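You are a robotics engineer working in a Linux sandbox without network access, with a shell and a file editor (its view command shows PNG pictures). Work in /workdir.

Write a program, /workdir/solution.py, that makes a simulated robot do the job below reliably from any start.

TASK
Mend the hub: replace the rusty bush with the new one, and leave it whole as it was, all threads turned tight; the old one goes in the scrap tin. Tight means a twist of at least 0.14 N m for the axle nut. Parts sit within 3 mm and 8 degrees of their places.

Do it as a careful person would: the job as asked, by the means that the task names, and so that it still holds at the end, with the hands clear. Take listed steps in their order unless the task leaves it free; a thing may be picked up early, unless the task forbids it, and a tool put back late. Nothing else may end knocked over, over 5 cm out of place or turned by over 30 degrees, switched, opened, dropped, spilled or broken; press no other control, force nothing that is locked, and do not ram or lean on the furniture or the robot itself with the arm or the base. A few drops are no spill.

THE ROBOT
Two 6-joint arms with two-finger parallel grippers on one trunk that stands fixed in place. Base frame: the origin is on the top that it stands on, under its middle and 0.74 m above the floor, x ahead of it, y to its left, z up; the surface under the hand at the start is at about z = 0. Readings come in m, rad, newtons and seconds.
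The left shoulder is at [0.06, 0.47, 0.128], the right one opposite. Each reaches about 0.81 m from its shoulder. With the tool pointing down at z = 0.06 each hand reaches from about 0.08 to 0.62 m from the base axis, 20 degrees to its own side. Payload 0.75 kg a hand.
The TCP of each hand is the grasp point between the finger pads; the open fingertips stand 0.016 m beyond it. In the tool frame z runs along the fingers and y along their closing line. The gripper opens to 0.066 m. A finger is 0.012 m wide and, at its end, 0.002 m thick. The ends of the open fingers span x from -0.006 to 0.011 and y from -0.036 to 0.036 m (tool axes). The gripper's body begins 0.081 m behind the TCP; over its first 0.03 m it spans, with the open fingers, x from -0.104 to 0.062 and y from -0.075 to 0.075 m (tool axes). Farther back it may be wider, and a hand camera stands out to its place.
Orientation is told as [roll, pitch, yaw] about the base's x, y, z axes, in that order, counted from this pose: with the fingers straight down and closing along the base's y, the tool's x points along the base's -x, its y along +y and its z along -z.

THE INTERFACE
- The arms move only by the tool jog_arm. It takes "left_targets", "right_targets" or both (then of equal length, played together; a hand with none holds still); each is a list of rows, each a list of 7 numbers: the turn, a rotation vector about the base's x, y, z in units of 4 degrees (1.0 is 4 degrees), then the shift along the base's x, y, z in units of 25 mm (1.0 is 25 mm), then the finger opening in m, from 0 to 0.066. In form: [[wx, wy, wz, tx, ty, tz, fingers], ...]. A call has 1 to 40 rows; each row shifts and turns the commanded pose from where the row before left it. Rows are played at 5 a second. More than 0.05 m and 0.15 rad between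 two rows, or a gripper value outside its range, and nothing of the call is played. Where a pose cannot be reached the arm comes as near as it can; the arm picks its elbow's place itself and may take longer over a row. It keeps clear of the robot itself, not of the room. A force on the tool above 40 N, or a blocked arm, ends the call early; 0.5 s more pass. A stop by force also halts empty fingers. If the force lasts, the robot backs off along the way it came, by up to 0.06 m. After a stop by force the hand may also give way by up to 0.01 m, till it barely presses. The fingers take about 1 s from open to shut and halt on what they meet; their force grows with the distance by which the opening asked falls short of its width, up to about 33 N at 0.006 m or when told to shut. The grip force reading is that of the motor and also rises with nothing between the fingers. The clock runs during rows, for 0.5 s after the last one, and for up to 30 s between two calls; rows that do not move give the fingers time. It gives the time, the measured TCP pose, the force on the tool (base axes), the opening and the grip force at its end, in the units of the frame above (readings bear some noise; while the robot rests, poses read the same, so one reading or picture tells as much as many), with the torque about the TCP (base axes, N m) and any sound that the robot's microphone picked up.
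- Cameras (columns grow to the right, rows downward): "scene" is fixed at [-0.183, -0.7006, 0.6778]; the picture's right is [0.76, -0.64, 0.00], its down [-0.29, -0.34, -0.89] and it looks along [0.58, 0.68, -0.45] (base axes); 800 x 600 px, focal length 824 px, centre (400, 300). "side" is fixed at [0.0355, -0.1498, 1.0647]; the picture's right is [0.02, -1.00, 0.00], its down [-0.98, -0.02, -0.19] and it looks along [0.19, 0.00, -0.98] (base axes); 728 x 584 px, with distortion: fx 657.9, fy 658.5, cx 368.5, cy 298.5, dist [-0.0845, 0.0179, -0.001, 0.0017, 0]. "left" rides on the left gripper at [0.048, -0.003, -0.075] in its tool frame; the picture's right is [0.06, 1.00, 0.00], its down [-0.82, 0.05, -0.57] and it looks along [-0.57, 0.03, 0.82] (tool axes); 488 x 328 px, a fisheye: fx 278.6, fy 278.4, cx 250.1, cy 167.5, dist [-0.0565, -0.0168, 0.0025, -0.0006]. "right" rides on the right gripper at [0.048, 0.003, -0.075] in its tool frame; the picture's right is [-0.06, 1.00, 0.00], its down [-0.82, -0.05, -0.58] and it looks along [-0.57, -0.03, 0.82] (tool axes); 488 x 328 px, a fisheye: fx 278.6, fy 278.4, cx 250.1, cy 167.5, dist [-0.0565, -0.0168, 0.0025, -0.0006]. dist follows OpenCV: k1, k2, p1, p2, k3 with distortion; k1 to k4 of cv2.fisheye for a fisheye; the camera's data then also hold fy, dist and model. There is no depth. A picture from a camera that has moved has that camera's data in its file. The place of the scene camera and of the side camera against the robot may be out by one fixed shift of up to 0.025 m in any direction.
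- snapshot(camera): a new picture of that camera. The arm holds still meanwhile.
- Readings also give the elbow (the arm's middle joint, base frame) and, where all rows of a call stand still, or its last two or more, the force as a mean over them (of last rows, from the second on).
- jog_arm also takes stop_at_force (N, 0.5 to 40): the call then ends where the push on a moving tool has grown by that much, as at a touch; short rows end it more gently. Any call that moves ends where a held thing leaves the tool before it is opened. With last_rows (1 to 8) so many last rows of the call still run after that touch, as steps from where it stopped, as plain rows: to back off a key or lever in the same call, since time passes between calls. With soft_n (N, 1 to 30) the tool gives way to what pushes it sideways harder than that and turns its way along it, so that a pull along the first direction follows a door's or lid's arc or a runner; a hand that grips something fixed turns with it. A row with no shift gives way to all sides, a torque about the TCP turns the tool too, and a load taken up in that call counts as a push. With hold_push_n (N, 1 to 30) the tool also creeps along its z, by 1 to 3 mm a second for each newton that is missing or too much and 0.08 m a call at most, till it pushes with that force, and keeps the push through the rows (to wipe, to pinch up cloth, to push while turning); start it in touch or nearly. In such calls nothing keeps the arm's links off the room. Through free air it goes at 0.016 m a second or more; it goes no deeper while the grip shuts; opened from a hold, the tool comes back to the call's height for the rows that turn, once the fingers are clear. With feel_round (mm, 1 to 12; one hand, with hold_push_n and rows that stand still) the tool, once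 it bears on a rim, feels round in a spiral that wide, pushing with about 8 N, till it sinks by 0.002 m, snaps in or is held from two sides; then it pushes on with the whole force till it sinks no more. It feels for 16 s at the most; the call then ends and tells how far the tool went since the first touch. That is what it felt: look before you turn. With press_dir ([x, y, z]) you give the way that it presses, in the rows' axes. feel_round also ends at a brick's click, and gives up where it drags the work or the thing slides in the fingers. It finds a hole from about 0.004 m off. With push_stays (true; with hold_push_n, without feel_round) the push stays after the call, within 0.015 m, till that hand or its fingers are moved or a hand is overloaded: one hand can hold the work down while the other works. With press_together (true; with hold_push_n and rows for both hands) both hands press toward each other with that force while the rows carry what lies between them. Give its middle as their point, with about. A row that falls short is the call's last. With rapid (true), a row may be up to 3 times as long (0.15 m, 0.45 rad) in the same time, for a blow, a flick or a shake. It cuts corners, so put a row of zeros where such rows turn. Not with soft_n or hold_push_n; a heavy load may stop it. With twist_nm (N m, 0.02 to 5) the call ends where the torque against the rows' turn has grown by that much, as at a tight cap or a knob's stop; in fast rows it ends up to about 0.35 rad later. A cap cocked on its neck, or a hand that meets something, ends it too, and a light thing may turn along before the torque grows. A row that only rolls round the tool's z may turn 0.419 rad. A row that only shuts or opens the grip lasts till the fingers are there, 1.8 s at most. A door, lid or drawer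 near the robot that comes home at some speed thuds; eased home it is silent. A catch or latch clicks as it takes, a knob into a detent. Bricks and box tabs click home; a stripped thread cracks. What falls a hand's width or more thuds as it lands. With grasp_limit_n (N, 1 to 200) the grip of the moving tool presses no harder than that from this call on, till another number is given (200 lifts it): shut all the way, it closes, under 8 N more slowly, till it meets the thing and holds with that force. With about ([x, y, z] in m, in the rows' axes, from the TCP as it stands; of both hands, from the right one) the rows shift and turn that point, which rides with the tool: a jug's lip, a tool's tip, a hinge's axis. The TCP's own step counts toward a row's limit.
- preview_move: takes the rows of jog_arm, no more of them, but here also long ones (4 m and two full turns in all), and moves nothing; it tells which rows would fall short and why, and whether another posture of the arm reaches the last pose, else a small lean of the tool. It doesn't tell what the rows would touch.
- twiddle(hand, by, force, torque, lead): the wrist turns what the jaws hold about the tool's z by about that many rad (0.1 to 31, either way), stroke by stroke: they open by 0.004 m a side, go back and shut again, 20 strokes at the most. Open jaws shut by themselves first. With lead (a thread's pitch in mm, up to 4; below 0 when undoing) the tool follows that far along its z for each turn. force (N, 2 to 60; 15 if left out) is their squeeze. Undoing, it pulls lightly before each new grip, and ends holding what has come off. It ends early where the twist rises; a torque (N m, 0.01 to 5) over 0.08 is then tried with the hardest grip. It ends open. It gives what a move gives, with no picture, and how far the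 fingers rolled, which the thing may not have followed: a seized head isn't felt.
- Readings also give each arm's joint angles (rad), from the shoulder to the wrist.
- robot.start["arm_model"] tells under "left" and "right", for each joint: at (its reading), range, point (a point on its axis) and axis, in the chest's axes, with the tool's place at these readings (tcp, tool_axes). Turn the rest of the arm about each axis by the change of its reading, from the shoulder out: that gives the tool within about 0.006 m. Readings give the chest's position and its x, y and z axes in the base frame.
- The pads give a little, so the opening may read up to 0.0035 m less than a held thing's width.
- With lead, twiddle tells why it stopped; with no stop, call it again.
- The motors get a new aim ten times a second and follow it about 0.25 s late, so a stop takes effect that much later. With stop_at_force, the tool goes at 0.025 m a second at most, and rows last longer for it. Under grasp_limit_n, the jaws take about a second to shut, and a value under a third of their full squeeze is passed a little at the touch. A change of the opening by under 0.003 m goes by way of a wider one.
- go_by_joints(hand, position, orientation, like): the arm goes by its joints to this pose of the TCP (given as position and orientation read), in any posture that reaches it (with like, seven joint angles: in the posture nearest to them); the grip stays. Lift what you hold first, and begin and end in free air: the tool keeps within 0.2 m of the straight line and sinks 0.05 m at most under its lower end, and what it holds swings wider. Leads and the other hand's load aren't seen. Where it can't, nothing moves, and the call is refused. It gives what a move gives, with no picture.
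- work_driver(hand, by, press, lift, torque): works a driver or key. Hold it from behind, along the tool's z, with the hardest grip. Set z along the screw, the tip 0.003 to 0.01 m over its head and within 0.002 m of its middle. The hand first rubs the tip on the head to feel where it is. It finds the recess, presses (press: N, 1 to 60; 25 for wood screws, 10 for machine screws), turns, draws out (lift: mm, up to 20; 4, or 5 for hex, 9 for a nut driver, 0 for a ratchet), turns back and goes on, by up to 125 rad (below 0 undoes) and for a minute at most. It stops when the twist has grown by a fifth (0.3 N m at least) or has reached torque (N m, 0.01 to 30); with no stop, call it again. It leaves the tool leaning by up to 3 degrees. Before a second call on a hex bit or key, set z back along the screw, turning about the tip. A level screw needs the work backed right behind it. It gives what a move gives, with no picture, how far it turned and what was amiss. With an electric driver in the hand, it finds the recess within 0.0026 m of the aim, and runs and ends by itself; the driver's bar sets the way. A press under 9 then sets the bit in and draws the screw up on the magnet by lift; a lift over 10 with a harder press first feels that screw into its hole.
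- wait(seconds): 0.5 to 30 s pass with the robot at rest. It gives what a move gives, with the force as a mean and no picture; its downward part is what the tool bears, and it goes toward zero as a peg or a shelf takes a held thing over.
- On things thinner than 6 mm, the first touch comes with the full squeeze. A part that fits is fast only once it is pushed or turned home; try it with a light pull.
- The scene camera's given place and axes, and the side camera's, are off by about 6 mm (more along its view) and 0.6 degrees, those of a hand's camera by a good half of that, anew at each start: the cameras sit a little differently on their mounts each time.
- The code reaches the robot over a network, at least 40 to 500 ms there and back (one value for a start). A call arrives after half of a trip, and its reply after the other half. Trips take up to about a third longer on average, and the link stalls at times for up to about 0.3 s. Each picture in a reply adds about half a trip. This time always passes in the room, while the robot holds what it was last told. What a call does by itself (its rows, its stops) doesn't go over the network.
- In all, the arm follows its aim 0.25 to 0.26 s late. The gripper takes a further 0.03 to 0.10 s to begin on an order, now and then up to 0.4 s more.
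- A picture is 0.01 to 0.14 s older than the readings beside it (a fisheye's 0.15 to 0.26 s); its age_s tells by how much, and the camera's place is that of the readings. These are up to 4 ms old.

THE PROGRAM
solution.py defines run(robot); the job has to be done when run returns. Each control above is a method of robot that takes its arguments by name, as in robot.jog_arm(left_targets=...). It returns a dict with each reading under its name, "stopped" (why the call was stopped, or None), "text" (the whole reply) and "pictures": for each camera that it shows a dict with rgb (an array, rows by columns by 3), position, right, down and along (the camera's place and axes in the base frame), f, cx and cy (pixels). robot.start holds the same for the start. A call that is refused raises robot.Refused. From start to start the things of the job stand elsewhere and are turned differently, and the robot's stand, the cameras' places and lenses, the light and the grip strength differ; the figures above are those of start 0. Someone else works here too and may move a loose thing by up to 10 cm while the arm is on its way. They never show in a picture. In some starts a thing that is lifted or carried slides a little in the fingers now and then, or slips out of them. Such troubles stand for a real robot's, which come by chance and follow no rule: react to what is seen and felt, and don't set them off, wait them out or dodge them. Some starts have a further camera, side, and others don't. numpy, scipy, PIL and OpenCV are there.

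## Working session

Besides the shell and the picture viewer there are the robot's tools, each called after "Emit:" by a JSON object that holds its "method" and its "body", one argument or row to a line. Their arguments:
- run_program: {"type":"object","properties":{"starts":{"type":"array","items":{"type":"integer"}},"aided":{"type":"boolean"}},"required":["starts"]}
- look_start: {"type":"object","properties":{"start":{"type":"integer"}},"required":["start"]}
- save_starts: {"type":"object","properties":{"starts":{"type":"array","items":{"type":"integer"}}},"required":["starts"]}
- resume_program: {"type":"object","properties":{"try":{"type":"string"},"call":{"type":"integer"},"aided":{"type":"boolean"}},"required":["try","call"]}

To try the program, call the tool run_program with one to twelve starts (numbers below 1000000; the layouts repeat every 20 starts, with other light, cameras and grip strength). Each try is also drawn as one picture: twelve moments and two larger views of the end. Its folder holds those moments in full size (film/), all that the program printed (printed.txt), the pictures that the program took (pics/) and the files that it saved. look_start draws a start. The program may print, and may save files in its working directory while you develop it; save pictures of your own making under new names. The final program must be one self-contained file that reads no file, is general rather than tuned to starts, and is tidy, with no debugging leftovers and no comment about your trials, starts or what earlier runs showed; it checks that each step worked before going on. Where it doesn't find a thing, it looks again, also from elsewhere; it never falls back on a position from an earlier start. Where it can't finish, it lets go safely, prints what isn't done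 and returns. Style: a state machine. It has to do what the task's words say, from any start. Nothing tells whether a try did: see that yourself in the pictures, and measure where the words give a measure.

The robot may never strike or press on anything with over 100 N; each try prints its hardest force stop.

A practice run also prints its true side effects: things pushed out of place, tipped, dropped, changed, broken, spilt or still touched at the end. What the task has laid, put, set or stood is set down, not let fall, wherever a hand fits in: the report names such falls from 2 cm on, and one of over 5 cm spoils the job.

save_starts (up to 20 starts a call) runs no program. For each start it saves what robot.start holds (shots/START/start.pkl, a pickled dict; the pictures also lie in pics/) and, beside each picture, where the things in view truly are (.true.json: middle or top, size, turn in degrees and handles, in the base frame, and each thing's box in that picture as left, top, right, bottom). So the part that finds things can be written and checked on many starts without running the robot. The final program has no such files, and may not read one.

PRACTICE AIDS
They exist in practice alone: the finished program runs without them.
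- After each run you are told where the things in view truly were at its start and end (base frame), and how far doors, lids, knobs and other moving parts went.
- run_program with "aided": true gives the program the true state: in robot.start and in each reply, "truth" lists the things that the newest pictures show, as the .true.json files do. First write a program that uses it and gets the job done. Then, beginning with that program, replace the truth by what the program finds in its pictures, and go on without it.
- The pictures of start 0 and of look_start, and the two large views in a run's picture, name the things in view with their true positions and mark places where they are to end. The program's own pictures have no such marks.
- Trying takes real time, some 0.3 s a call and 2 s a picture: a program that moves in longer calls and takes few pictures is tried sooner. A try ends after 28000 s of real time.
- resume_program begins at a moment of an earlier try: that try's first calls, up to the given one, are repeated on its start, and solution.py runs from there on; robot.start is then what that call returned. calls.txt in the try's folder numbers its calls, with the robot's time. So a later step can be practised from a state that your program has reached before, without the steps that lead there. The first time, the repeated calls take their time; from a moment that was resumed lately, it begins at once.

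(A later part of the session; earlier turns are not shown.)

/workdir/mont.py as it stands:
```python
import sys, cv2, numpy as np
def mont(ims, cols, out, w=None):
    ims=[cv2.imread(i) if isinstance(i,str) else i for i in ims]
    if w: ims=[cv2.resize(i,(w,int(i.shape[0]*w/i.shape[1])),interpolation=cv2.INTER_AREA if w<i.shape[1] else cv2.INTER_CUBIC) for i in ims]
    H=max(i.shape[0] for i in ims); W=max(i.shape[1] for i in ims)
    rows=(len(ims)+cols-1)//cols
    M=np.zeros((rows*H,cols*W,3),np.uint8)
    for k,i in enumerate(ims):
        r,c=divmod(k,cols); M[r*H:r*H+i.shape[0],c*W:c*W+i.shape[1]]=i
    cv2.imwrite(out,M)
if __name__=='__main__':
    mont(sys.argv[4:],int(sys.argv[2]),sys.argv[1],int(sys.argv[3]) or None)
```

Emit:
{"method": "run_program", "body": {
  "starts": [161,162,163,164,165,166,167,168,169,170,171,172]
}}

```text
start 161: the program ran to its end; ended at 1005 s after 464 calls; force stops 0; side effects: none; picture: runs/048_start161/film.png
truly, at the start (base frame, m): rear wheel hub middle [0.335, 0.011, 0.083], turned -115.0 degrees; bush middle [0.306, 0.148, 0.024], turned -128.0 degrees; gold sprocket middle [0.335, 0.011, 0.105], turned -115.0 degrees; axle spacer middle [0.335, 0.011, 0.132], turned -115.0 degrees; axle nut middle [0.335, 0.011, 0.144], turned -115.0 degrees; tin top [0.268, 0.287, 0.016], turned 1.0 degrees; scrap tin middle [0.268, 0.287, 0.027], turned 1.0 degrees; grey job board middle [0.337, 0.047, 0.01], turned -93.0 degrees; orange t-shirt middle [0.458, 0.448, 0.044], its own corners (two of the hem, then the upper outer ends) [[0.552, 0.456, 0.003], [0.448, 0.429, 0.002], [0.539, 0.576, 0.012], [0.527, 0.388, 0.001]], the middle of its top edge [0.348, 0.479, 0.005], 12% lying open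; rear hub leaflet middle [0.612, 0.017, 0.133], turned -90.0 degrees
truly, at the end (base frame, m): rear wheel hub middle [0.336, 0.011, 0.083], turned -115.0 degrees; bush middle [0.323, 0.045, 0.09], turned -118.0 degrees; gold sprocket middle [0.336, 0.011, 0.105], turned -115.0 degrees; axle spacer middle [0.336, 0.011, 0.132], turned 8.0 degrees; axle nut middle [0.336, 0.011, 0.144], turned -83.0 degrees; rusty bush middle [0.272, 0.283, 0.028], turned -105.0 degrees; tin top [0.269, 0.286, 0.016], turned 1.0 degrees; brake pad carton middle [0.285, -0.48, 0.011], turned -90.0 degrees; scrap tin middle [0.269, 0.286, 0.027], turned 1.0 degrees; spark plug carton middle [0.215, -0.48, 0.012], turned -90.0 degrees; fork seal carton middle [0.368, -0.48, 0.01], turned -90.0 degrees; orange t-shirt middle [0.458, 0.448, 0.044], its own corners (two of the hem, then the upper outer ends) [[0.552, 0.456, 0.003], [0.448, 0.429, 0.002], [0.539, 0.576, 0.012], [0.527, 0.388, 0.001]], the middle of its top edge [0.348, 0.479, 0.005], 12% lying open; green flat box left back ear middle [0.264, -0.589, 0.002], turned to 0.0 degrees (shut 90.0, open 0.0); green flat box left lid wing middle [0.368, -0.599, 0.002], turned to 0.0 degrees (shut 90.0, open 0.0); green flat box left side middle [0.159, -0.589, 0.002], turned to 0.0 degrees (shut 90.0, open 0.0); green flat box left front ear middle [0.051, -0.589, 0.002], turned to -0.0 degrees (shut 90.0, open 0.0)
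truly, parts that move: green flat box left back ear turns from 90 (shut) to 0 (open) degrees: 0 at the start, 0 to 0 on the way, 0 at the end; green flat box left lid wing turns from 90 (shut) to 0 (open) degrees: 0 at the start, 0 to 0 on the way, 0 at the end; green flat box left side turns from 90 (shut) to 0 (open) degrees: 0 at the start, 0 to 0 on the way, 0 at the end; green flat box left front ear turns from 90 (shut) to 0 (open) degrees: -0 at the start, -0 to -0 on the way, -0 at the end; green flat box back wall turns from 90 (shut) to 0 (open) degrees: -0 at the start, -0 to -0 on the way, -0 at the end; green flat box lid turns from 90 (shut) to 0 (open) degrees: 0 at the start, 0 to 0 on the way, 0 at the end
fit_new_bush: the new bush is no longer where it was

start 162: the program ran to its end; ended at 922 s after 438 calls; force stops 0; side effects: none; picture: runs/048_start162/film.png
truly, at the start (base frame, m): rear wheel hub middle [0.316, -0.032, 0.083], turned -115.0 degrees; bush middle [0.221, 0.218, 0.024], turned 121.0 degrees; gold sprocket middle [0.316, -0.032, 0.105], turned -115.0 degrees; axle spacer middle [0.316, -0.032, 0.132], turned -115.0 degrees; axle nut middle [0.316, -0.032, 0.144], turned -115.0 degrees; tin top [0.322, 0.268, 0.016], turned 47.0 degrees; scrap tin middle [0.322, 0.268, 0.027], turned 47.0 degrees; grey job board middle [0.33, 0.045, 0.01], turned -90.0 degrees; rear hub leaflet middle [0.592, 0.017, 0.133], turned -86.0 degrees; orange t-shirt middle [0.458, 0.448, 0.044], its own corners (two of the hem, then the upper outer ends) [[0.552, 0.456, 0.003], [0.448, 0.429, 0.002], [0.539, 0.576, 0.012], [0.527, 0.388, 0.001]], the middle of its top edge [0.348, 0.479, 0.005], 12% lying open
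truly, at the end (base frame, m): rear wheel hub middle [0.317, -0.032, 0.083], turned -115.0 degrees; bush middle [0.329, -0.067, 0.09], turned -115.0 degrees; bush middle [0.352, -0.019, 0.09], turned -115.0 degrees; bush middle [0.304, 0.003, 0.09], turned 115.0 degrees; bush middle [0.282, -0.044, 0.09], turned -115.0 degrees; gold sprocket middle [0.317, -0.031, 0.105], turned -115.0 degrees; axle spacer middle [0.317, -0.031, 0.132], turned -126.0 degrees; axle nut middle [0.317, -0.032, 0.144], turned -41.0 degrees; rusty bush middle [0.316, 0.268, 0.028], turned -90.0 degrees; tin top [0.322, 0.268, 0.016], turned 47.0 degrees; brake pad carton middle [0.285, -0.48, 0.011], turned -90.0 degrees; spark plug carton middle [0.215, -0.48, 0.012], turned -90.0 degrees; fork seal carton middle [0.368, -0.48, 0.01], turned -90.0 degrees; orange t-shirt middle [0.458, 0.448, 0.044], its own corners (two of the hem, then the upper outer ends) [[0.552, 0.456, 0.003], [0.448, 0.429, 0.002], [0.539, 0.576, 0.012], [0.527, 0.388, 0.001]], the middle of its top edge [0.348, 0.479, 0.005], 12% lying open; scrap tin middle [0.322, 0.268, 0.027], turned 47.0 degrees; green flat box left back ear middle [0.264, -0.589, 0.002], turned to 0.0 degrees (shut 90.0, open 0.0)
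truly, parts that move: green flat box left back ear turns from 90 (shut) to 0 (open) degrees: 0 at the start, 0 to 0 on the way, 0 at the end; green flat box left lid wing turns from 90 (shut) to 0 (open) degrees: 0 at the start, 0 to 0 on the way, 0 at the end; green flat box left side turns from 90 (shut) to 0 (open) degrees: 0 at the start, 0 to 0 on the way, 0 at the end; green flat box back wall turns from 90 (shut) to 0 (open) degrees: -0 at the start, -0 to -0 on the way, -0 at the end; green flat box lid turns from 90 (shut) to 0 (open) degrees: 0 at the start, 0 to 0 on the way, 0 at the end; green flat box lid flap turns from 90 (shut) to 0 (open) degrees: 0 at the start, 0 to 0 on the way, 0 at the end

start 163: the program ran to its end; ended at 850 s after 442 calls; force stops 0; side effects: none; picture: runs/048_start163/film.png
truly, at the start (base frame, m): rear wheel hub middle [0.325, -0.046, 0.083], turned -46.0 degrees; bush middle [0.236, 0.108, 0.024], turned -149.0 degrees; gold sprocket middle [0.325, -0.046, 0.105], turned -46.0 degrees; axle spacer middle [0.325, -0.046, 0.132], turned -46.0 degrees; axle nut middle [0.325, -0.046, 0.144], turned -46.0 degrees; tin top [0.365, 0.191, 0.016], turned -135.0 degrees; scrap tin middle [0.365, 0.191, 0.027], turned -135.0 degrees; grey job board middle [0.33, 0.045, 0.01], turned -90.0 degrees; rear hub leaflet middle [0.598, 0.04, 0.133], turned -95.0 degrees
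truly, at the end (base frame, m): rear wheel hub middle [0.325, -0.046, 0.083], turned -46.0 degrees; bush middle [0.362, -0.047, 0.09], turned -46.0 degrees; bush middle [0.326, -0.009, 0.09], turned -46.0 degrees; bush middle [0.288, -0.045, 0.09], turned 67.0 degrees; bush middle [0.324, -0.083, 0.09], turned -46.0 degrees; gold sprocket middle [0.325, -0.046, 0.105], turned -46.0 degrees; axle spacer middle [0.325, -0.045, 0.132], turned -46.0 degrees; axle nut middle [0.325, -0.046, 0.144], turned 44.0 degrees; rusty bush middle [0.366, 0.188, 0.028], turned -51.0 degrees; tin top [0.365, 0.191, 0.016], turned -135.0 degrees; brake pad carton middle [0.285, -0.48, 0.011], turned -90.0 degrees; spark plug carton middle [0.215, -0.48, 0.012], turned -90.0 degrees; orange t-shirt middle [0.458, 0.447, 0.044], its own corners (two of the hem, then the upper outer ends) [[0.552, 0.455, 0.003], [0.448, 0.429, 0.002], [0.539, 0.576, 0.012], [0.527, 0.388, 0.001]], the middle of its top edge [0.348, 0.479, 0.005], 12% lying open; fork seal carton middle [0.368, -0.48, 0.01], turned -90.0 degrees; green flat box left back ear middle [0.264, -0.59, 0.002], turned to 0.0 degrees (shut 90.0, open 0.0); scrap tin middle [0.365, 0.191, 0.027], turned -135.0 degrees
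truly, parts that move: green flat box left back ear turns from 90 (shut) to 0 (open) degrees: 0 at the start, 0 to 0 on the way, 0 at the end; green flat box left lid wing turns from 90 (shut) to 0 (open) degrees: 0 at the start, 0 to 0 on the way, 0 at the end; green flat box left side turns from 90 (shut) to 0 (open) degrees: 0 at the start, 0 to 0 on the way, 0 at the end; green flat box back wall turns from 90 (shut) to 0 (open) degrees: -0 at the start, -0 to -0 on the way, -0 at the end; green flat box lid turns from 90 (shut) to 0 (open) degrees: 0 at the start, 0 to 0 on the way, 0 at the end; green flat box left front ear turns from 90 (shut) to 0 (open) degrees: -0 at the start, -0 to -0 on the way, -0 at the end
fit_sprocket: the sprocket slipped out

start 164: the program ran to its end; ended at 906 s after 444 calls; force stops 0; side effects: none; picture: runs/048_start164/film.png
truly, at the start (base frame, m): rear wheel hub middle [0.354, 0.014, 0.083], turned -99.0 degrees; bush middle [0.172, 0.112, 0.012], turned -66.0 degrees; gold sprocket middle [0.354, 0.014, 0.105], turned -99.0 degrees; axle spacer middle [0.354, 0.014, 0.132], turned -99.0 degrees; axle nut middle [0.354, 0.014, 0.144], turned -99.0 degrees; tin top [0.32, 0.168, 0.016], turned -7.0 degrees; scrap tin middle [0.32, 0.168, 0.027], turned -7.0 degrees; grey job board middle [0.33, 0.045, 0.01], turned -90.0 degrees; rear hub leaflet middle [0.594, -0.057, 0.133], turned -90.0 degrees
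truly, at the end (base frame, m): rear wheel hub middle [0.354, 0.014, 0.083], turned -99.0 degrees; bush middle [0.332, 0.043, 0.09], turned -58.0 degrees; gold sprocket middle [0.354, 0.014, 0.105], turned -99.0 degrees; axle spacer middle [0.354, 0.014, 0.132], turned -95.0 degrees; axle nut middle [0.354, 0.014, 0.144], turned 88.0 degrees; rusty bush middle [0.314, 0.168, 0.028], turned -86.0 degrees; tin top [0.32, 0.168, 0.016], turned -7.0 degrees; brake pad carton middle [0.285, -0.48, 0.011], turned -90.0 degrees; spark plug carton middle [0.215, -0.48, 0.012], turned -90.0 degrees; fork seal carton middle [0.368, -0.48, 0.01], turned -90.0 degrees; orange t-shirt middle [0.458, 0.448, 0.044], its own corners (two of the hem, then the upper outer ends) [[0.552, 0.456, 0.003], [0.448, 0.429, 0.002], [0.539, 0.576, 0.012], [0.527, 0.388, 0.001]], the middle of its top edge [0.348, 0.479, 0.005], 12% lying open; green flat box left back ear middle [0.264, -0.589, 0.002], turned to 0.0 degrees (shut 90.0, open 0.0); green flat box left lid wing middle [0.368, -0.599, 0.002], turned to 0.0 degrees (shut 90.0, open 0.0); green flat box left side middle [0.159, -0.589, 0.002], turned to 0.0 degrees (shut 90.0, open 0.0); scrap tin middle [0.32, 0.168, 0.027], turned -7.0 degrees; green flat box left front ear middle [0.051, -0.589, 0.002], turned to -0.0 degrees (shut 90.0, open 0.0)
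truly, parts that move: green flat box left back ear turns from 90 (shut) to 0 (open) degrees: 0 at the start, 0 to 0 on the way, 0 at the end; green flat box left lid wing turns from 90 (shut) to 0 (open) degrees: 0 at the start, 0 to 0 on the way, 0 at the end; green flat box left side turns from 90 (shut) to 0 (open) degrees: 0 at the start, 0 to 0 on the way, 0 at the end; green flat box left front ear turns from 90 (shut) to 0 (open) degrees: -0 at the start, -0 to -0 on the way, -0 at the end; green flat box back wall turns from 90 (shut) to 0 (open) degrees: -0 at the start, -0 to -0 on the way, -0 at the end

start 165: the program ran to its end; ended at 976 s after 455 calls; force stops 0; side effects: none; picture: runs/048_start165/film.png
truly, at the start (base frame, m): rear wheel hub middle [0.341, -0.02, 0.083], turned -75.0 degrees; bush middle [0.359, 0.012, 0.09], turned -75.0 degrees; bush middle [0.211, -0.053, 0.024], turned -110.0 degrees; gold sprocket middle [0.341, -0.02, 0.105], turned -75.0 degrees; axle spacer middle [0.341, -0.02, 0.132], turned -75.0 degrees; axle nut middle [0.341, -0.02, 0.144], turned -75.0 degrees; rusty bush middle [0.309, -0.002, 0.09], turned -75.0 degrees; tin top [0.368, 0.2, 0.016], turned -88.0 degrees; scrap tin middle [0.368, 0.2, 0.027], turned -88.0 degrees; grey job board middle [0.343, 0.014, 0.01], turned -88.0 degrees; rear hub leaflet middle [0.607, 0.046, 0.133], turned -92.0 degrees
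truly, at the end (base frame, m): rear wheel hub middle [0.341, -0.02, 0.083], turned -75.0 degrees; bush middle [0.359, 0.012, 0.09], turned -75.0 degrees; bush middle [0.309, -0.002, 0.09], turned -64.0 degrees; bush middle [0.323, -0.052, 0.09], turned -74.0 degrees; gold sprocket middle [0.341, -0.02, 0.105], turned -74.0 degrees; axle spacer middle [0.342, -0.02, 0.132], turned 77.0 degrees; axle nut middle [0.341, -0.02, 0.144], turned 144.0 degrees; rusty bush middle [0.37, 0.198, 0.028], turned -61.0 degrees; tin top [0.368, 0.2, 0.016], turned -88.0 degrees; brake pad carton middle [0.285, -0.48, 0.011], turned -90.0 degrees; spark plug carton middle [0.215, -0.48, 0.012], turned -90.0 degrees; orange t-shirt middle [0.458, 0.447, 0.044], its own corners (two of the hem, then the upper outer ends) [[0.552, 0.455, 0.003], [0.448, 0.429, 0.002], [0.539, 0.576, 0.012], [0.527, 0.388, 0.001]], the middle of its top edge [0.348, 0.479, 0.005], 12% lying open; fork seal carton middle [0.368, -0.48, 0.01], turned -90.0 degrees; green flat box left back ear middle [0.264, -0.59, 0.002], turned to 0.0 degrees (shut 90.0, open 0.0); scrap tin middle [0.368, 0.2, 0.027], turned -88.0 degrees; green flat box left side middle [0.158, -0.589, 0.002], turned to 0.0 degrees (shut 90.0, open 0.0)
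truly, parts that move: green flat box left back ear turns from 90 (shut) to 0 (open) degrees: 0 at the start, 0 to 0 on the way, 0 at the end; green flat box left lid wing turns from 90 (shut) to 0 (open) degrees: 0 at the start, 0 to 0 on the way, 0 at the end; green flat box left side turns from 90 (shut) to 0 (open) degrees: 0 at the start, 0 to 0 on the way, 0 at the end

start 166: the program ran to its end; ended at 998 s after 495 calls; force stops 0; side effects: none; picture: runs/048_start166/film.png
truly, at the start (base frame, m): rear wheel hub middle [0.3, 0.013, 0.083], turned -82.0 degrees; bush middle [0.285, 0.267, 0.024], turned -51.0 degrees; gold sprocket middle [0.3, 0.013, 0.105], turned -82.0 degrees; axle spacer middle [0.3, 0.013, 0.132], turned -82.0 degrees; axle nut middle [0.3, 0.013, 0.144], turned -82.0 degrees; tin top [0.176, 0.196, 0.013], turned -7.0 degrees; brake pad carton middle [0.285, -0.48, 0.011], turned -90.0 degrees; scrap tin middle [0.175, 0.196, 0.023], turned -7.0 degrees; fork seal carton middle [0.368, -0.48, 0.01], turned -90.0 degrees; spark plug carton middle [0.215, -0.48, 0.012], turned -90.0 degrees; green flat box left back ear middle [0.264, -0.59, 0.002], turned to 0.0 degrees (shut 90.0, open 0.0); grey job board middle [0.338, 0.031, 0.01], turned -89.0 degrees; green flat box left lid wing middle [0.368, -0.6, 0.002], turned to 0.0 degrees (shut 90.0, open 0.0); green flat box left side middle [0.158, -0.589, 0.002], turned to 0.0 degrees (shut 90.0, open 0.0); orange t-shirt middle [0.458, 0.447, 0.044], its own corners (two of the hem, then the upper outer ends) [[0.552, 0.455, 0.003], [0.448, 0.429, 0.002], [0.539, 0.576, 0.012], [0.527, 0.388, 0.001]], the middle of its top edge [0.348, 0.479,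 0.005], 12% lying open; rear hub leaflet middle [0.592, 0.03, 0.133], turned -90.0 degrees
truly, at the end (base frame, m): rear wheel hub middle [0.3, 0.012, 0.083], turned -82.0 degrees; bush middle [0.271, 0.034, 0.09], turned -71.0 degrees; gold sprocket middle [0.3, 0.012, 0.105], turned -83.0 degrees; axle spacer middle [0.3, 0.012, 0.132], turned -84.0 degrees; axle nut middle [0.3, 0.012, 0.144], turned 147.0 degrees; rusty bush middle [0.14, 0.187, 0.021], turned -93.0 degrees; tin top [0.148, 0.188, 0.01], turned 1.0 degrees; brake pad carton middle [0.285, -0.48, 0.011], turned -90.0 degrees; orange t-shirt middle [0.458, 0.447, 0.044], its own corners (two of the hem, then the upper outer ends) [[0.552, 0.455, 0.003], [0.448, 0.429, 0.002], [0.539, 0.576, 0.012], [0.527, 0.388, 0.001]], the middle of its top edge [0.348, 0.479, 0.005], 12% lying open; spark plug carton middle [0.215, -0.48, 0.012], turned -90.0 degrees; fork seal carton middle [0.368, -0.48, 0.01], turned -90.0 degrees; green flat box left back ear middle [0.264, -0.59, 0.002], turned to 0.0 degrees (shut 90.0, open 0.0); green flat box left lid wing middle [0.368, -0.6, 0.002], turned to 0.0 degrees (shut 90.0, open 0.0); green flat box left side middle [0.158, -0.589, 0.002], turned to 0.0 degrees (shut 90.0, open 0.0); scrap tin middle [0.147, 0.187, 0.021], turned 1.0 degrees; green flat box left front ear middle [0.051, -0.589, 0.002], turned to -0.0 degrees (shut 90.0, open 0.0)
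truly, parts that move: green flat box left back ear turns from 90 (shut) to 0 (open) degrees: 0 at the start, 0 to 0 on the way, 0 at the end; green flat box left lid wing turns from 90 (shut) to 0 (open) degrees: 0 at the start, 0 to 0 on the way, 0 at the end; green flat box left side turns from 90 (shut) to 0 (open) degrees: 0 at the start, 0 to 0 on the way, 0 at the end; green flat box back wall turns from 90 (shut) to 0 (open) degrees: -0 at the start, -0 to -0 on the way, -0 at the end; green flat box lid turns from 90 (shut) to 0 (open) degrees: 0 at the start, 0 to 0 on the way, 0 at the end; green flat box left front ear turns from 90 (shut) to 0 (open) degrees: -0 at the start, -0 to -0 on the way, -0 at the end

start 167: the program ran to its end; ended at 850 s after 437 calls; force stops 0; side effects: none; picture: runs/048_start167/film.png
truly, at the start (base frame, m): rear wheel hub middle [0.356, 0.051, 0.083], turned -110.0 degrees; bush middle [0.171, 0.182, 0.013], turned 91.0 degrees; gold sprocket middle [0.356, 0.051, 0.105], turned -110.0 degrees; axle spacer middle [0.356, 0.051, 0.132], turned -110.0 degrees; axle nut middle [0.356, 0.051, 0.144], turned -110.0 degrees; tin top [0.358, 0.241, 0.016], turned -109.0 degrees; scrap tin middle [0.358, 0.241, 0.027], turned -109.0 degrees; brake pad carton middle [0.285, -0.43, 0.011], turned -90.0 degrees; fork seal carton middle [0.368, -0.43, 0.01], turned -90.0 degrees; spark plug carton middle [0.215, -0.43, 0.012], turned -90.0 degrees; green flat box left back ear middle [0.264, -0.54, 0.002], turned to 0.0 degrees (shut 90.0, open 0.0); grey job board middle [0.34, 0.1, 0.01], turned -90.0 degrees; green flat box left lid wing middle [0.368, -0.55, 0.002], turned to 0.0 degrees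 (shut 90.0, open 0.0); green flat box left side middle [0.158, -0.539, 0.002], turned to 0.0 degrees (shut 90.0, open 0.0); green flat box back wall middle [0.264, -0.66, 0.002], turned to -0.0 degrees (shut 90.0, open 0.0); green flat box lid middle [0.365, -0.66, 0.002], turned to 0.0 degrees (shut 90.0, open 0.0)
truly, at the end (base frame, m): rear wheel hub middle [0.357, 0.05, 0.083], turned -110.0 degrees; bush middle [0.342, 0.084, 0.09], turned 61.0 degrees; gold sprocket middle [0.357, 0.05, 0.105], turned -111.0 degrees; axle spacer middle [0.357, 0.05, 0.132], turned -113.0 degrees; axle nut middle [0.357, 0.05, 0.144], turned 103.0 degrees; rusty bush middle [0.357, 0.235, 0.028], turned -97.0 degrees; tin top [0.358, 0.24, 0.016], turned -109.0 degrees; brake pad carton middle [0.285, -0.43, 0.011], turned -90.0 degrees; spark plug carton middle [0.215, -0.43, 0.012], turned -90.0 degrees; fork seal carton middle [0.368, -0.43, 0.01], turned -90.0 degrees; orange t-shirt middle [0.458, 0.497, 0.044], its own corners (two of the hem, then the upper outer ends) [[0.552, 0.505, 0.003], [0.448, 0.479, 0.002], [0.539, 0.626, 0.012], [0.527, 0.438, 0.001]], the middle of its top edge [0.348, 0.529, 0.005], 12% lying open; scrap tin middle [0.358, 0.24, 0.027], turned -109.0 degrees; green flat box left back ear middle [0.264, -0.54, 0.002], turned to 0.0 degrees (shut 90.0, open 0.0); green flat box left lid wing middle [0.368, -0.55, 0.002], turned to 0.0 degrees (shut 90.0, open 0.0); green flat box left side middle [0.158, -0.539, 0.002], turned to 0.0 degrees (shut 90.0, open 0.0); green flat box back wall middle [0.264, -0.66, 0.002], turned to -0.0 degrees (shut 90.0, open 0.0)
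truly, parts that move: green flat box left back ear turns from 90 (shut) to 0 (open) degrees: 0 at the start, 0 to 0 on the way, 0 at the end; green flat box left lid wing turns from 90 (shut) to 0 (open) degrees: 0 at the start, 0 to 0 on the way, 0 at the end; green flat box left side turns from 90 (shut) to 0 (open) degrees: 0 at the start, 0 to 0 on the way, 0 at the end; green flat box back wall turns from 90 (shut) to 0 (open) degrees: -0 at the start, -0 to -0 on the way, -0 at the end; green flat box lid turns from 90 (shut) to 0 (open) degrees: 0 at the start, 0 to 0 on the way, 0 at the end
fit_new_bush: the new bush slipped out

start 168: the program ran to its end; ended at 783 s after 414 calls; force stops 0; side effects: none; picture: runs/048_start168/film.png
truly, at the start (base frame, m): rear wheel hub middle [0.355, -0.09, 0.083], turned -122.0 degrees; bush middle [0.174, 0.105, 0.012], turned -157.0 degrees; gold sprocket middle [0.355, -0.09, 0.105], turned -122.0 degrees; axle spacer middle [0.355, -0.09, 0.132], turned -122.0 degrees; axle nut middle [0.355, -0.09, 0.144], turned -122.0 degrees; tin top [0.381, 0.196, 0.016], turned -91.0 degrees; grey job board middle [0.347, 0.012, 0.01], turned -91.0 degrees; scrap tin middle [0.381, 0.196, 0.027], turned -91.0 degrees; rear hub leaflet middle [0.61, 0.053, 0.133], turned -91.0 degrees; brake pad carton middle [0.285, -0.48, 0.011], turned -90.0 degrees; fork seal carton middle [0.368, -0.48, 0.01], turned -90.0 degrees; spark plug carton middle [0.215, -0.48, 0.012], turned -90.0 degrees
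truly, at the end (base frame, m): rear wheel hub middle [0.355, -0.089, 0.083], turned -122.0 degrees; bush middle [0.363, -0.125, 0.09], turned -122.0 degrees; bush middle [0.391, -0.081, 0.09], turned -122.0 degrees; bush middle [0.347, -0.053, 0.09], turned -150.0 degrees; bush middle [0.319, -0.098, 0.09], turned -122.0 degrees; gold sprocket middle [0.354, -0.089, 0.105], turned -122.0 degrees; axle spacer middle [0.355, -0.09, 0.132], turned -123.0 degrees; axle nut middle [0.355, -0.089, 0.144], turned 34.0 degrees; rusty bush middle [0.385, 0.193, 0.028], turned -99.0 degrees; tin top [0.381, 0.196, 0.016], turned -91.0 degrees; brake pad carton middle [0.285, -0.48, 0.011], turned -90.0 degrees; spark plug carton middle [0.215, -0.48, 0.012], turned -90.0 degrees; fork seal carton middle [0.368, -0.48, 0.01], turned -90.0 degrees; orange t-shirt middle [0.458, 0.448, 0.044], its own corners (two of the hem, then the upper outer ends) [[0.552, 0.456, 0.003], [0.448, 0.429, 0.002], [0.539, 0.576, 0.012], [0.527, 0.388, 0.001]], the middle of its top edge [0.348, 0.479, 0.005], 12% lying open; green flat box left back ear middle [0.264, -0.589, 0.002], turned to 0.0 degrees (shut 90.0, open 0.0); scrap tin middle [0.381, 0.196, 0.027], turned -91.0 degrees
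truly, parts that move: green flat box left back ear turns from 90 (shut) to 0 (open) degrees: 0 at the start, 0 to 0 on the way, 0 at the end; green flat box left lid wing turns from 90 (shut) to 0 (open) degrees: 0 at the start, 0 to 0 on the way, 0 at the end; green flat box left side turns from 90 (shut) to 0 (open) degrees: 0 at the start, 0 to 0 on the way, 0 at the end; green flat box left front ear turns from 90 (shut) to 0 (open) degrees: -0 at the start, -0 to -0 on the way, -0 at the end; green flat box back wall turns from 90 (shut) to 0 (open) degrees: -0 at the start, -0 to -0 on the way, -0 at the end; green flat box lid turns from 90 (shut) to 0 (open) degrees: 0 at the start, 0 to 0 on the way, 0 at the end; green flat box lid flap turns from 90 (shut) to 0 (open) degrees: 0 at the start, 0 to 0 on the way, 0 at the end

start 169: the program ran to its end; ended at 849 s after 456 calls; force stops 0; side effects: none; picture: runs/048_start169/film.png
truly, at the start (base frame, m): rear wheel hub middle [0.316, -0.028, 0.083], turned -112.0 degrees; bush middle [0.215, 0.121, 0.024], turned -57.0 degrees; gold sprocket middle [0.316, -0.028, 0.105], turned -112.0 degrees; axle spacer middle [0.316, -0.028, 0.132], turned -112.0 degrees; axle nut middle [0.316, -0.028, 0.144], turned -112.0 degrees; tin top [0.372, 0.189, 0.016], turned -93.0 degrees; scrap tin middle [0.372, 0.189, 0.027], turned -93.0 degrees; grey job board middle [0.332, 0.006, 0.01], turned -93.0 degrees; rear hub leaflet middle [0.611, 0.03, 0.133], turned -89.0 degrees
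truly, at the end (base frame, m): rear wheel hub middle [0.316, -0.028, 0.083], turned -112.0 degrees; bush middle [0.33, -0.062, 0.09], turned -112.0 degrees; bush middle [0.349, -0.014, 0.09], turned -112.0 degrees; bush middle [0.301, 0.006, 0.09], turned -47.0 degrees; bush middle [0.281, -0.042, 0.09], turned -112.0 degrees; gold sprocket middle [0.315, -0.028, 0.105], turned -112.0 degrees; axle spacer middle [0.315, -0.028, 0.132], turned -113.0 degrees; axle nut middle [0.316, -0.028, 0.144], turned -12.0 degrees; rusty bush middle [0.378, 0.188, 0.028], turned -92.0 degrees; tin top [0.373, 0.188, 0.016], turned -93.0 degrees; brake pad carton middle [0.285, -0.48, 0.011], turned -90.0 degrees; spark plug carton middle [0.215, -0.48, 0.012], turned -90.0 degrees; orange t-shirt middle [0.458, 0.448, 0.044], its own corners (two of the hem, then the upper outer ends) [[0.552, 0.456, 0.003], [0.448, 0.429, 0.002], [0.539, 0.576, 0.012], [0.527, 0.388, 0.001]], the middle of its top edge [0.348, 0.479, 0.005], 12% lying open; fork seal carton middle [0.368, -0.48, 0.01], turned -90.0 degrees; green flat box left back ear middle [0.264, -0.589, 0.002], turned to 0.0 degrees (shut 90.0, open 0.0); scrap tin middle [0.373, 0.188, 0.027], turned -93.0 degrees
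truly, parts that move: green flat box left back ear turns from 90 (shut) to 0 (open) degrees: 0 at the start, 0 to 0 on the way, 0 at the end; green flat box left lid wing turns from 90 (shut) to 0 (open) degrees: 0 at the start, 0 to 0 on the way, 0 at the end; green flat box left side turns from 90 (shut) to 0 (open) degrees: 0 at the start, 0 to 0 on the way, 0 at the end; green flat box back wall turns from 90 (shut) to 0 (open) degrees: -0 at the start, -0 to -0 on the way, -0 at the end; green flat box lid turns from 90 (shut) to 0 (open) degrees: 0 at the start, 0 to 0 on the way, 0 at the end; green flat box lid flap turns from 90 (shut) to 0 (open) degrees: 0 at the start, 0 to 0 on the way, 0 at the end
fit_nut: the axle nut is no longer where it was

start 170: the program ran to its end; ended at 935 s after 455 calls; force stops 0; side effects: none; picture: runs/048_start170/film.png
truly, at the start (base frame, m): rear wheel hub middle [0.371, 0.008, 0.083], turned -86.0 degrees; bush middle [0.161, 0.229, 0.012], turned 23.0 degrees; gold sprocket middle [0.371, 0.008, 0.105], turned -86.0 degrees; axle spacer middle [0.371, 0.008, 0.132], turned -86.0 degrees; axle nut middle [0.371, 0.008, 0.144], turned -86.0 degrees; tin top [0.189, 0.069, 0.013], turned -90.0 degrees; grey job board middle [0.34, 0.081, 0.01], turned -90.0 degrees; scrap tin middle [0.187, 0.069, 0.023], turned -90.0 degrees; rear hub leaflet middle [0.6, 0.095, 0.133], turned -90.0 degrees; orange t-shirt middle [0.458, 0.498, 0.044], its own corners (two of the hem, then the upper outer ends) [[0.552, 0.506, 0.003], [0.448, 0.479, 0.002], [0.539, 0.626, 0.012], [0.527, 0.438, 0.001]], the middle of its top edge [0.348, 0.529, 0.005], 12% lying open
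truly, at the end (base frame, m): rear wheel hub middle [0.371, 0.008, 0.083], turned -86.0 degrees; bush middle [0.343, 0.032, 0.09], turned 38.0 degrees; gold sprocket middle [0.372, 0.009, 0.105], turned -86.0 degrees; axle spacer middle [0.371, 0.008, 0.132], turned -86.0 degrees; axle nut middle [0.371, 0.008, 0.144], turned 126.0 degrees; rusty bush middle [0.155, 0.069, 0.021], turned -108.0 degrees; tin top [0.163, 0.069, 0.01], turned -90.0 degrees; brake pad carton middle [0.285, -0.43, 0.011], turned -90.0 degrees; spark plug carton middle [0.215, -0.43, 0.012], turned -90.0 degrees; fork seal carton middle [0.368, -0.43, 0.01], turned -90.0 degrees; orange t-shirt middle [0.458, 0.498, 0.044], its own corners (two of the hem, then the upper outer ends) [[0.552, 0.506, 0.003], [0.448, 0.479, 0.002], [0.539, 0.626, 0.012], [0.527, 0.438, 0.001]], the middle of its top edge [0.348, 0.529, 0.005], 12% lying open; green flat box left back ear middle [0.264, -0.539, 0.002], turned to 0.0 degrees (shut 90.0, open 0.0); green flat box left lid wing middle [0.368, -0.549, 0.002], turned to 0.0 degrees (shut 90.0, open 0.0); green flat box left side middle [0.159, -0.539, 0.002], turned to 0.0 degrees (shut 90.0, open 0.0); green flat box back wall middle [0.264, -0.66, 0.002], turned to -0.0 degrees (shut 90.0, open 0.0); green flat box lid middle [0.365, -0.66, 0.002], turned to 0.0 degrees (shut 90.0, open 0.0)
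truly, parts that move: green flat box left back ear turns from 90 (shut) to 0 (open) degrees: 0 at the start, 0 to 0 on the way, 0 at the end; green flat box left lid wing turns from 90 (shut) to 0 (open) degrees: 0 at the start, 0 to 0 on the way, 0 at the end; green flat box left side turns from 90 (shut) to 0 (open) degrees: 0 at the start, 0 to 0 on the way, 0 at the end; green flat box back wall turns from 90 (shut) to 0 (open) degrees: -0 at the start, -0 to -0 on the way, -0 at the end; green flat box lid turns from 90 (shut) to 0 (open) degrees: 0 at the start, 0 to 0 on the way, 0 at the end

start 171: the program ran to its end; ended at 1044 s after 449 calls; force stops 0; side effects: none; picture: runs/048_start171/film.png
truly, at the start (base frame, m): rear wheel hub middle [0.337, 0.005, 0.083], turned -94.0 degrees; bush middle [0.214, 0.14, 0.024], turned -87.0 degrees; gold sprocket middle [0.337, 0.005, 0.105], turned -94.0 degrees; axle spacer middle [0.337, 0.005, 0.132], turned -94.0 degrees; axle nut middle [0.337, 0.005, 0.144], turned -94.0 degrees; tin top [0.287, 0.269, 0.016], turned 1.0 degrees; scrap tin middle [0.287, 0.269, 0.027], turned 1.0 degrees; brake pad carton middle [0.285, -0.48, 0.011], turned -90.0 degrees; fork seal carton middle [0.368, -0.48, 0.01], turned -90.0 degrees; spark plug carton middle [0.215, -0.48, 0.012], turned -90.0 degrees; green flat box left back ear middle [0.264, -0.59, 0.002], turned to 0.0 degrees (shut 90.0, open 0.0); green flat box left lid wing middle [0.368, -0.6, 0.002], turned to 0.0 degrees (shut 90.0, open 0.0); grey job board middle [0.328, 0.026, 0.01], turned -91.0 degrees; green flat box left side middle [0.158, -0.589, 0.002], turned to 0.0 degrees (shut 90.0, open 0.0); orange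 t-shirt middle [0.458, 0.447, 0.044], its own corners (two of the hem, then the upper outer ends) [[0.552, 0.455, 0.003], [0.448, 0.429, 0.002], [0.539, 0.576, 0.012], [0.527, 0.388, 0.001]], the middle of its top edge [0.348, 0.479, 0.005], 12% lying open; green flat box back wall middle [0.264, -0.71, 0.002], turned to -0.0 degrees (shut 90.0, open 0.0)
truly, at the end (base frame, m): rear wheel hub middle [0.337, 0.005, 0.083], turned -94.0 degrees; bush middle [0.313, 0.033, 0.09], turned -82.0 degrees; gold sprocket middle [0.338, 0.005, 0.105], turned -94.0 degrees; axle spacer middle [0.338, 0.004, 0.132], turned 50.0 degrees; axle nut middle [0.337, 0.005, 0.144], turned 158.0 degrees; rusty bush middle [0.285, 0.268, 0.028], turned -79.0 degrees; tin top [0.287, 0.269, 0.016], turned 1.0 degrees; brake pad carton middle [0.285, -0.48, 0.011], turned -90.0 degrees; spark plug carton middle [0.215, -0.48, 0.012], turned -90.0 degrees; scrap tin middle [0.287, 0.269, 0.027], turned 1.0 degrees; fork seal carton middle [0.368, -0.48, 0.01], turned -90.0 degrees; orange t-shirt middle [0.458, 0.447, 0.044], its own corners (two of the hem, then the upper outer ends) [[0.552, 0.455, 0.003], [0.448, 0.429, 0.002], [0.539, 0.576, 0.012], [0.527, 0.388, 0.001]], the middle of its top edge [0.348, 0.479, 0.005], 12% lying open; green flat box left back ear middle [0.264, -0.59, 0.002], turned to 0.0 degrees (shut 90.0, open 0.0); green flat box left side middle [0.158, -0.589, 0.002], turned to 0.0 degrees (shut 90.0, open 0.0); green flat box left lid wing middle [0.368, -0.6, 0.002], turned to 0.0 degrees (shut 90.0, open 0.0); green flat box left front ear middle [0.051, -0.589, 0.002], turned to -0.0 degrees (shut 90.0, open 0.0)
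truly, parts that move: green flat box left back ear turns from 90 (shut) to 0 (open) degrees: 0 at the start, 0 to 0 on the way, 0 at the end; green flat box left lid wing turns from 90 (shut) to 0 (open) degrees: 0 at the start, 0 to 0 on the way, 0 at the end; green flat box left side turns from 90 (shut) to 0 (open) degrees: 0 at the start, 0 to 0 on the way, 0 at the end; green flat box back wall turns from 90 (shut) to 0 (open) degrees: -0 at the start, -0 to -0 on the way, -0 at the end; green flat box lid turns from 90 (shut) to 0 (open) degrees: 0 at the start, 0 to 0 on the way, 0 at the end; green flat box left front ear turns from 90 (shut) to 0 (open) degrees: -0 at the start, -0 to -0 on the way, -0 at the end
take_off_nut: the fingers did not shut on the axle nut

start 172: the program ran to its end; ended at 1008 s after 457 calls; force stops 0; side effects: none; picture: runs/048_start172/film.png
truly, at the start (base frame, m): rear wheel hub middle [0.36, 0.05, 0.083], turned -96.0 degrees; bush middle [0.243, -0.029, 0.024], turned 34.0 degrees; gold sprocket middle [0.36, 0.05, 0.105], turned -96.0 degrees; axle spacer middle [0.36, 0.05, 0.132], turned -96.0 degrees; axle nut middle [0.36, 0.05, 0.144], turned -96.0 degrees; tin top [0.372, 0.198, 0.016], turned -92.0 degrees; scrap tin middle [0.372, 0.198, 0.027], turned -92.0 degrees; grey job board middle [0.334, 0.014, 0.01], turned -92.0 degrees; orange t-shirt middle [0.458, 0.448, 0.044], its own corners (two of the hem, then the upper outer ends) [[0.552, 0.456, 0.003], [0.448, 0.429, 0.002], [0.539, 0.576, 0.012], [0.527, 0.388, 0.001]], the middle of its top edge [0.348, 0.479, 0.005], 12% lying open; rear hub leaflet middle [0.6, 0.045, 0.133], turned -90.0 degrees
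truly, at the end (base frame, m): rear wheel hub middle [0.36, 0.05, 0.083], turned -96.0 degrees; bush middle [0.337, 0.078, 0.09], turned 46.0 degrees; gold sprocket middle [0.36, 0.05, 0.105], turned -96.0 degrees; axle spacer middle [0.361, 0.049, 0.132], turned -96.0 degrees; axle nut middle [0.36, 0.05, 0.144], turned 95.0 degrees; rusty bush middle [0.372, 0.194, 0.028], turned -77.0 degrees; tin top [0.373, 0.197, 0.016], turned -92.0 degrees; brake pad carton middle [0.285, -0.48, 0.011], turned -90.0 degrees; spark plug carton middle [0.215, -0.48, 0.012], turned -90.0 degrees; fork seal carton middle [0.368, -0.48, 0.01], turned -90.0 degrees; orange t-shirt middle [0.458, 0.448, 0.044], its own corners (two of the hem, then the upper outer ends) [[0.552, 0.456, 0.003], [0.448, 0.429, 0.002], [0.539, 0.576, 0.012], [0.527, 0.388, 0.001]], the middle of its top edge [0.348, 0.479, 0.005], 12% lying open; green flat box left back ear middle [0.264, -0.589, 0.002], turned to 0.0 degrees (shut 90.0, open 0.0); scrap tin middle [0.373, 0.197, 0.027], turned -92.0 degrees; green flat box left lid wing middle [0.368, -0.599, 0.002], turned to 0.0 degrees (shut 90.0, open 0.0); green flat box left side middle [0.159, -0.589, 0.002], turned to 0.0 degrees (shut 90.0, open 0.0); green flat box left front ear middle [0.051, -0.589, 0.002], turned to -0.0 degrees (shut 90.0, open 0.0)
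truly, parts that move: green flat box left back ear turns from 90 (shut) to 0 (open) degrees: 0 at the start, 0 to 0 on the way, 0 at the end; green flat box left lid wing turns from 90 (shut) to 0 (open) degrees: 0 at the start, 0 to 0 on the way, 0 at the end; green flat box left side turns from 90 (shut) to 0 (open) degrees: 0 at the start, 0 to 0 on the way, 0 at the end; green flat box back wall turns from 90 (shut) to 0 (open) degrees: -0 at the start, -0 to -0 on the way, -0 at the end; green flat box lid turns from 90 (shut) to 0 (open) degrees: 0 at the start, 0 to 0 on the way, 0 at the end; green flat box left front ear turns from 90 (shut) to 0 (open) degrees: -0 at the start, -0 to -0 on the way, -0 at the end
```

View /workdir/runs/048_start163/film.png

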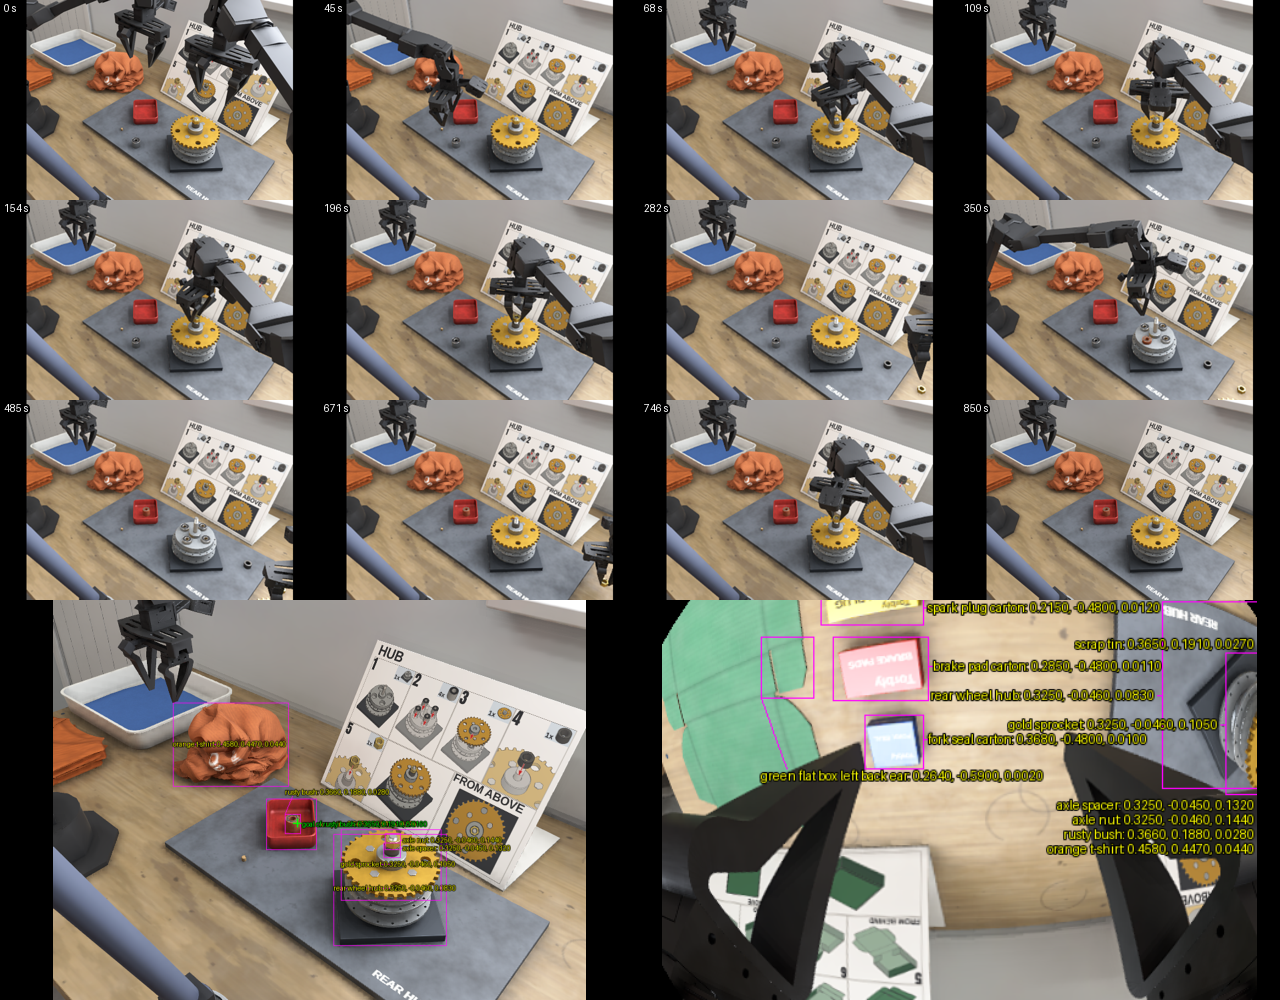

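```bash
cd /workdir && ls runs/048_start163 runs/048_start163/film; tail -30 runs/048_start163/calls.txt | cut -c1-260; for s in 161 163 167 169 171; do cat runs/048_start$s/printed.txt; done
```

```text
runs/048_start163:
calls.txt
film
film.png
pics
printed.txt
solution.py

runs/048_start163/film:
00_0s.png
01_45s.png
02_68s.png
03_109s.png
04_154s.png
05_196s.png
06_282s.png
07_350s.png
08_485s.png
09_671s.png
10_746s.png
11_850s.png
413 791.5 s jog_arm
414 795.7 s jog_arm
415 797.3 s jog_arm
416 800.8 s jog_arm
417 800.8 s snapshot
418 803.1 s jog_arm
419 804.5 s jog_arm
420 809.1 s jog_arm
421 811.1 s jog_arm
422 814.4 s jog_arm
423 814.5 s snapshot
424 816.5 s jog_arm
425 819.7 s jog_arm
426 821.2 s jog_arm
427 822.6 s jog_arm
428 822.7 s snapshot
429 825.9 s jog_arm
430 827.4 s jog_arm
431 829.0 s jog_arm
432 830.6 s jog_arm
433 832.0 s jog_arm
434 832.9 s jog_arm
435 833.9 s jog_arm
436 834.9 s jog_arm
437 835.8 s jog_arm
438 837.2 s jog_arm
439 839.2 s jog_arm
440 842.8 s jog_arm
441 842.9 s snapshot
442 850.1 s jog_arm
fit_new_bush: the new bush is no longer where it was
fit_sprocket: the sprocket slipped out
fit_new_bush: the new bush slipped out
fit_nut: the axle nut is no longer where it was
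take_off_nut: the fingers did not shut on the axle nut
```

```bash
cd /workdir && python3 mont.py v/end048.png 4 400 $(for s in $(seq 161 172); do ls runs/048_start$s/film/11_*; done) && cmp solution.py runs/048_start163/solution.py && echo same
```

```text
same
```

View /workdir/v/end048.png

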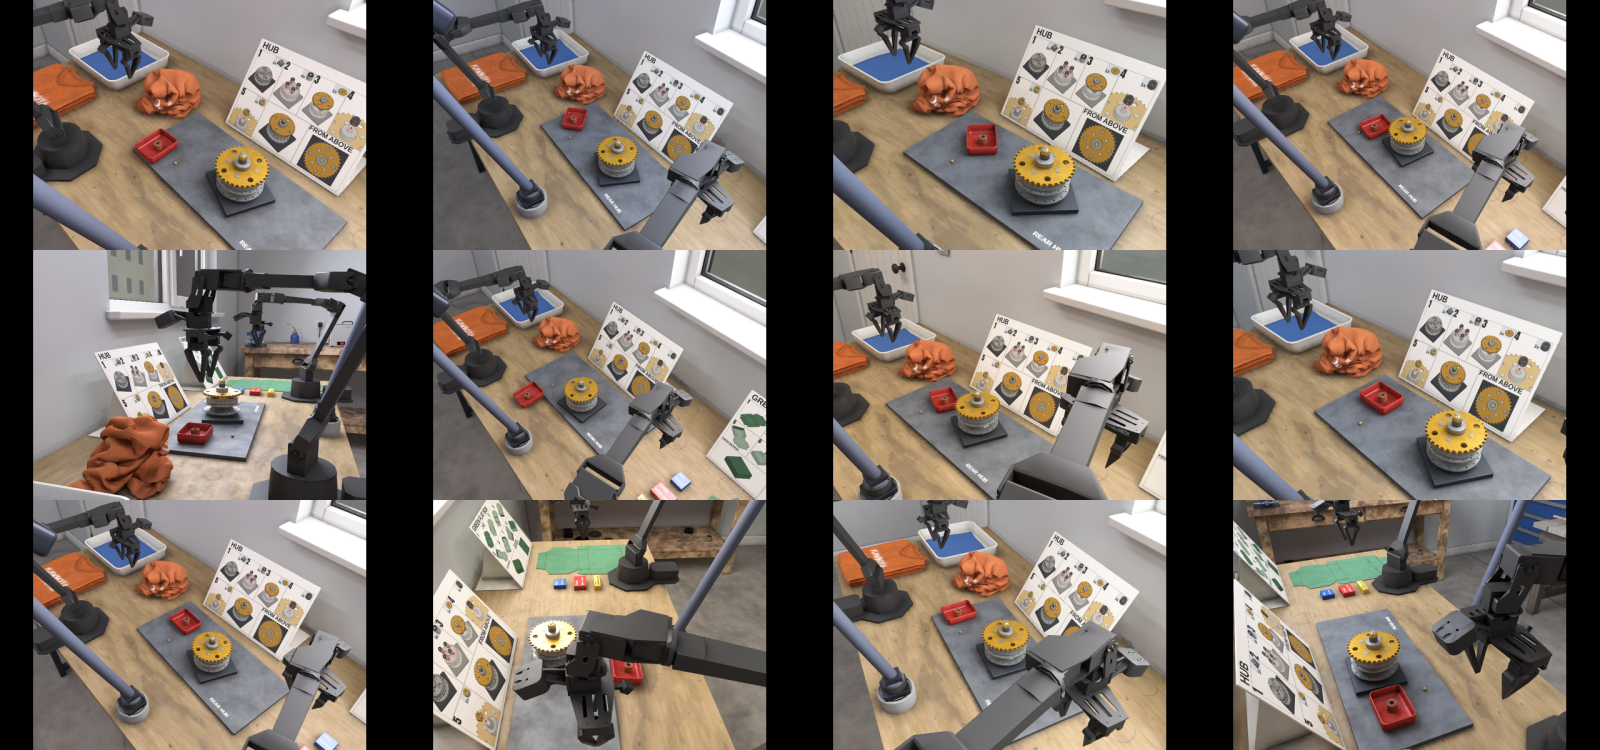

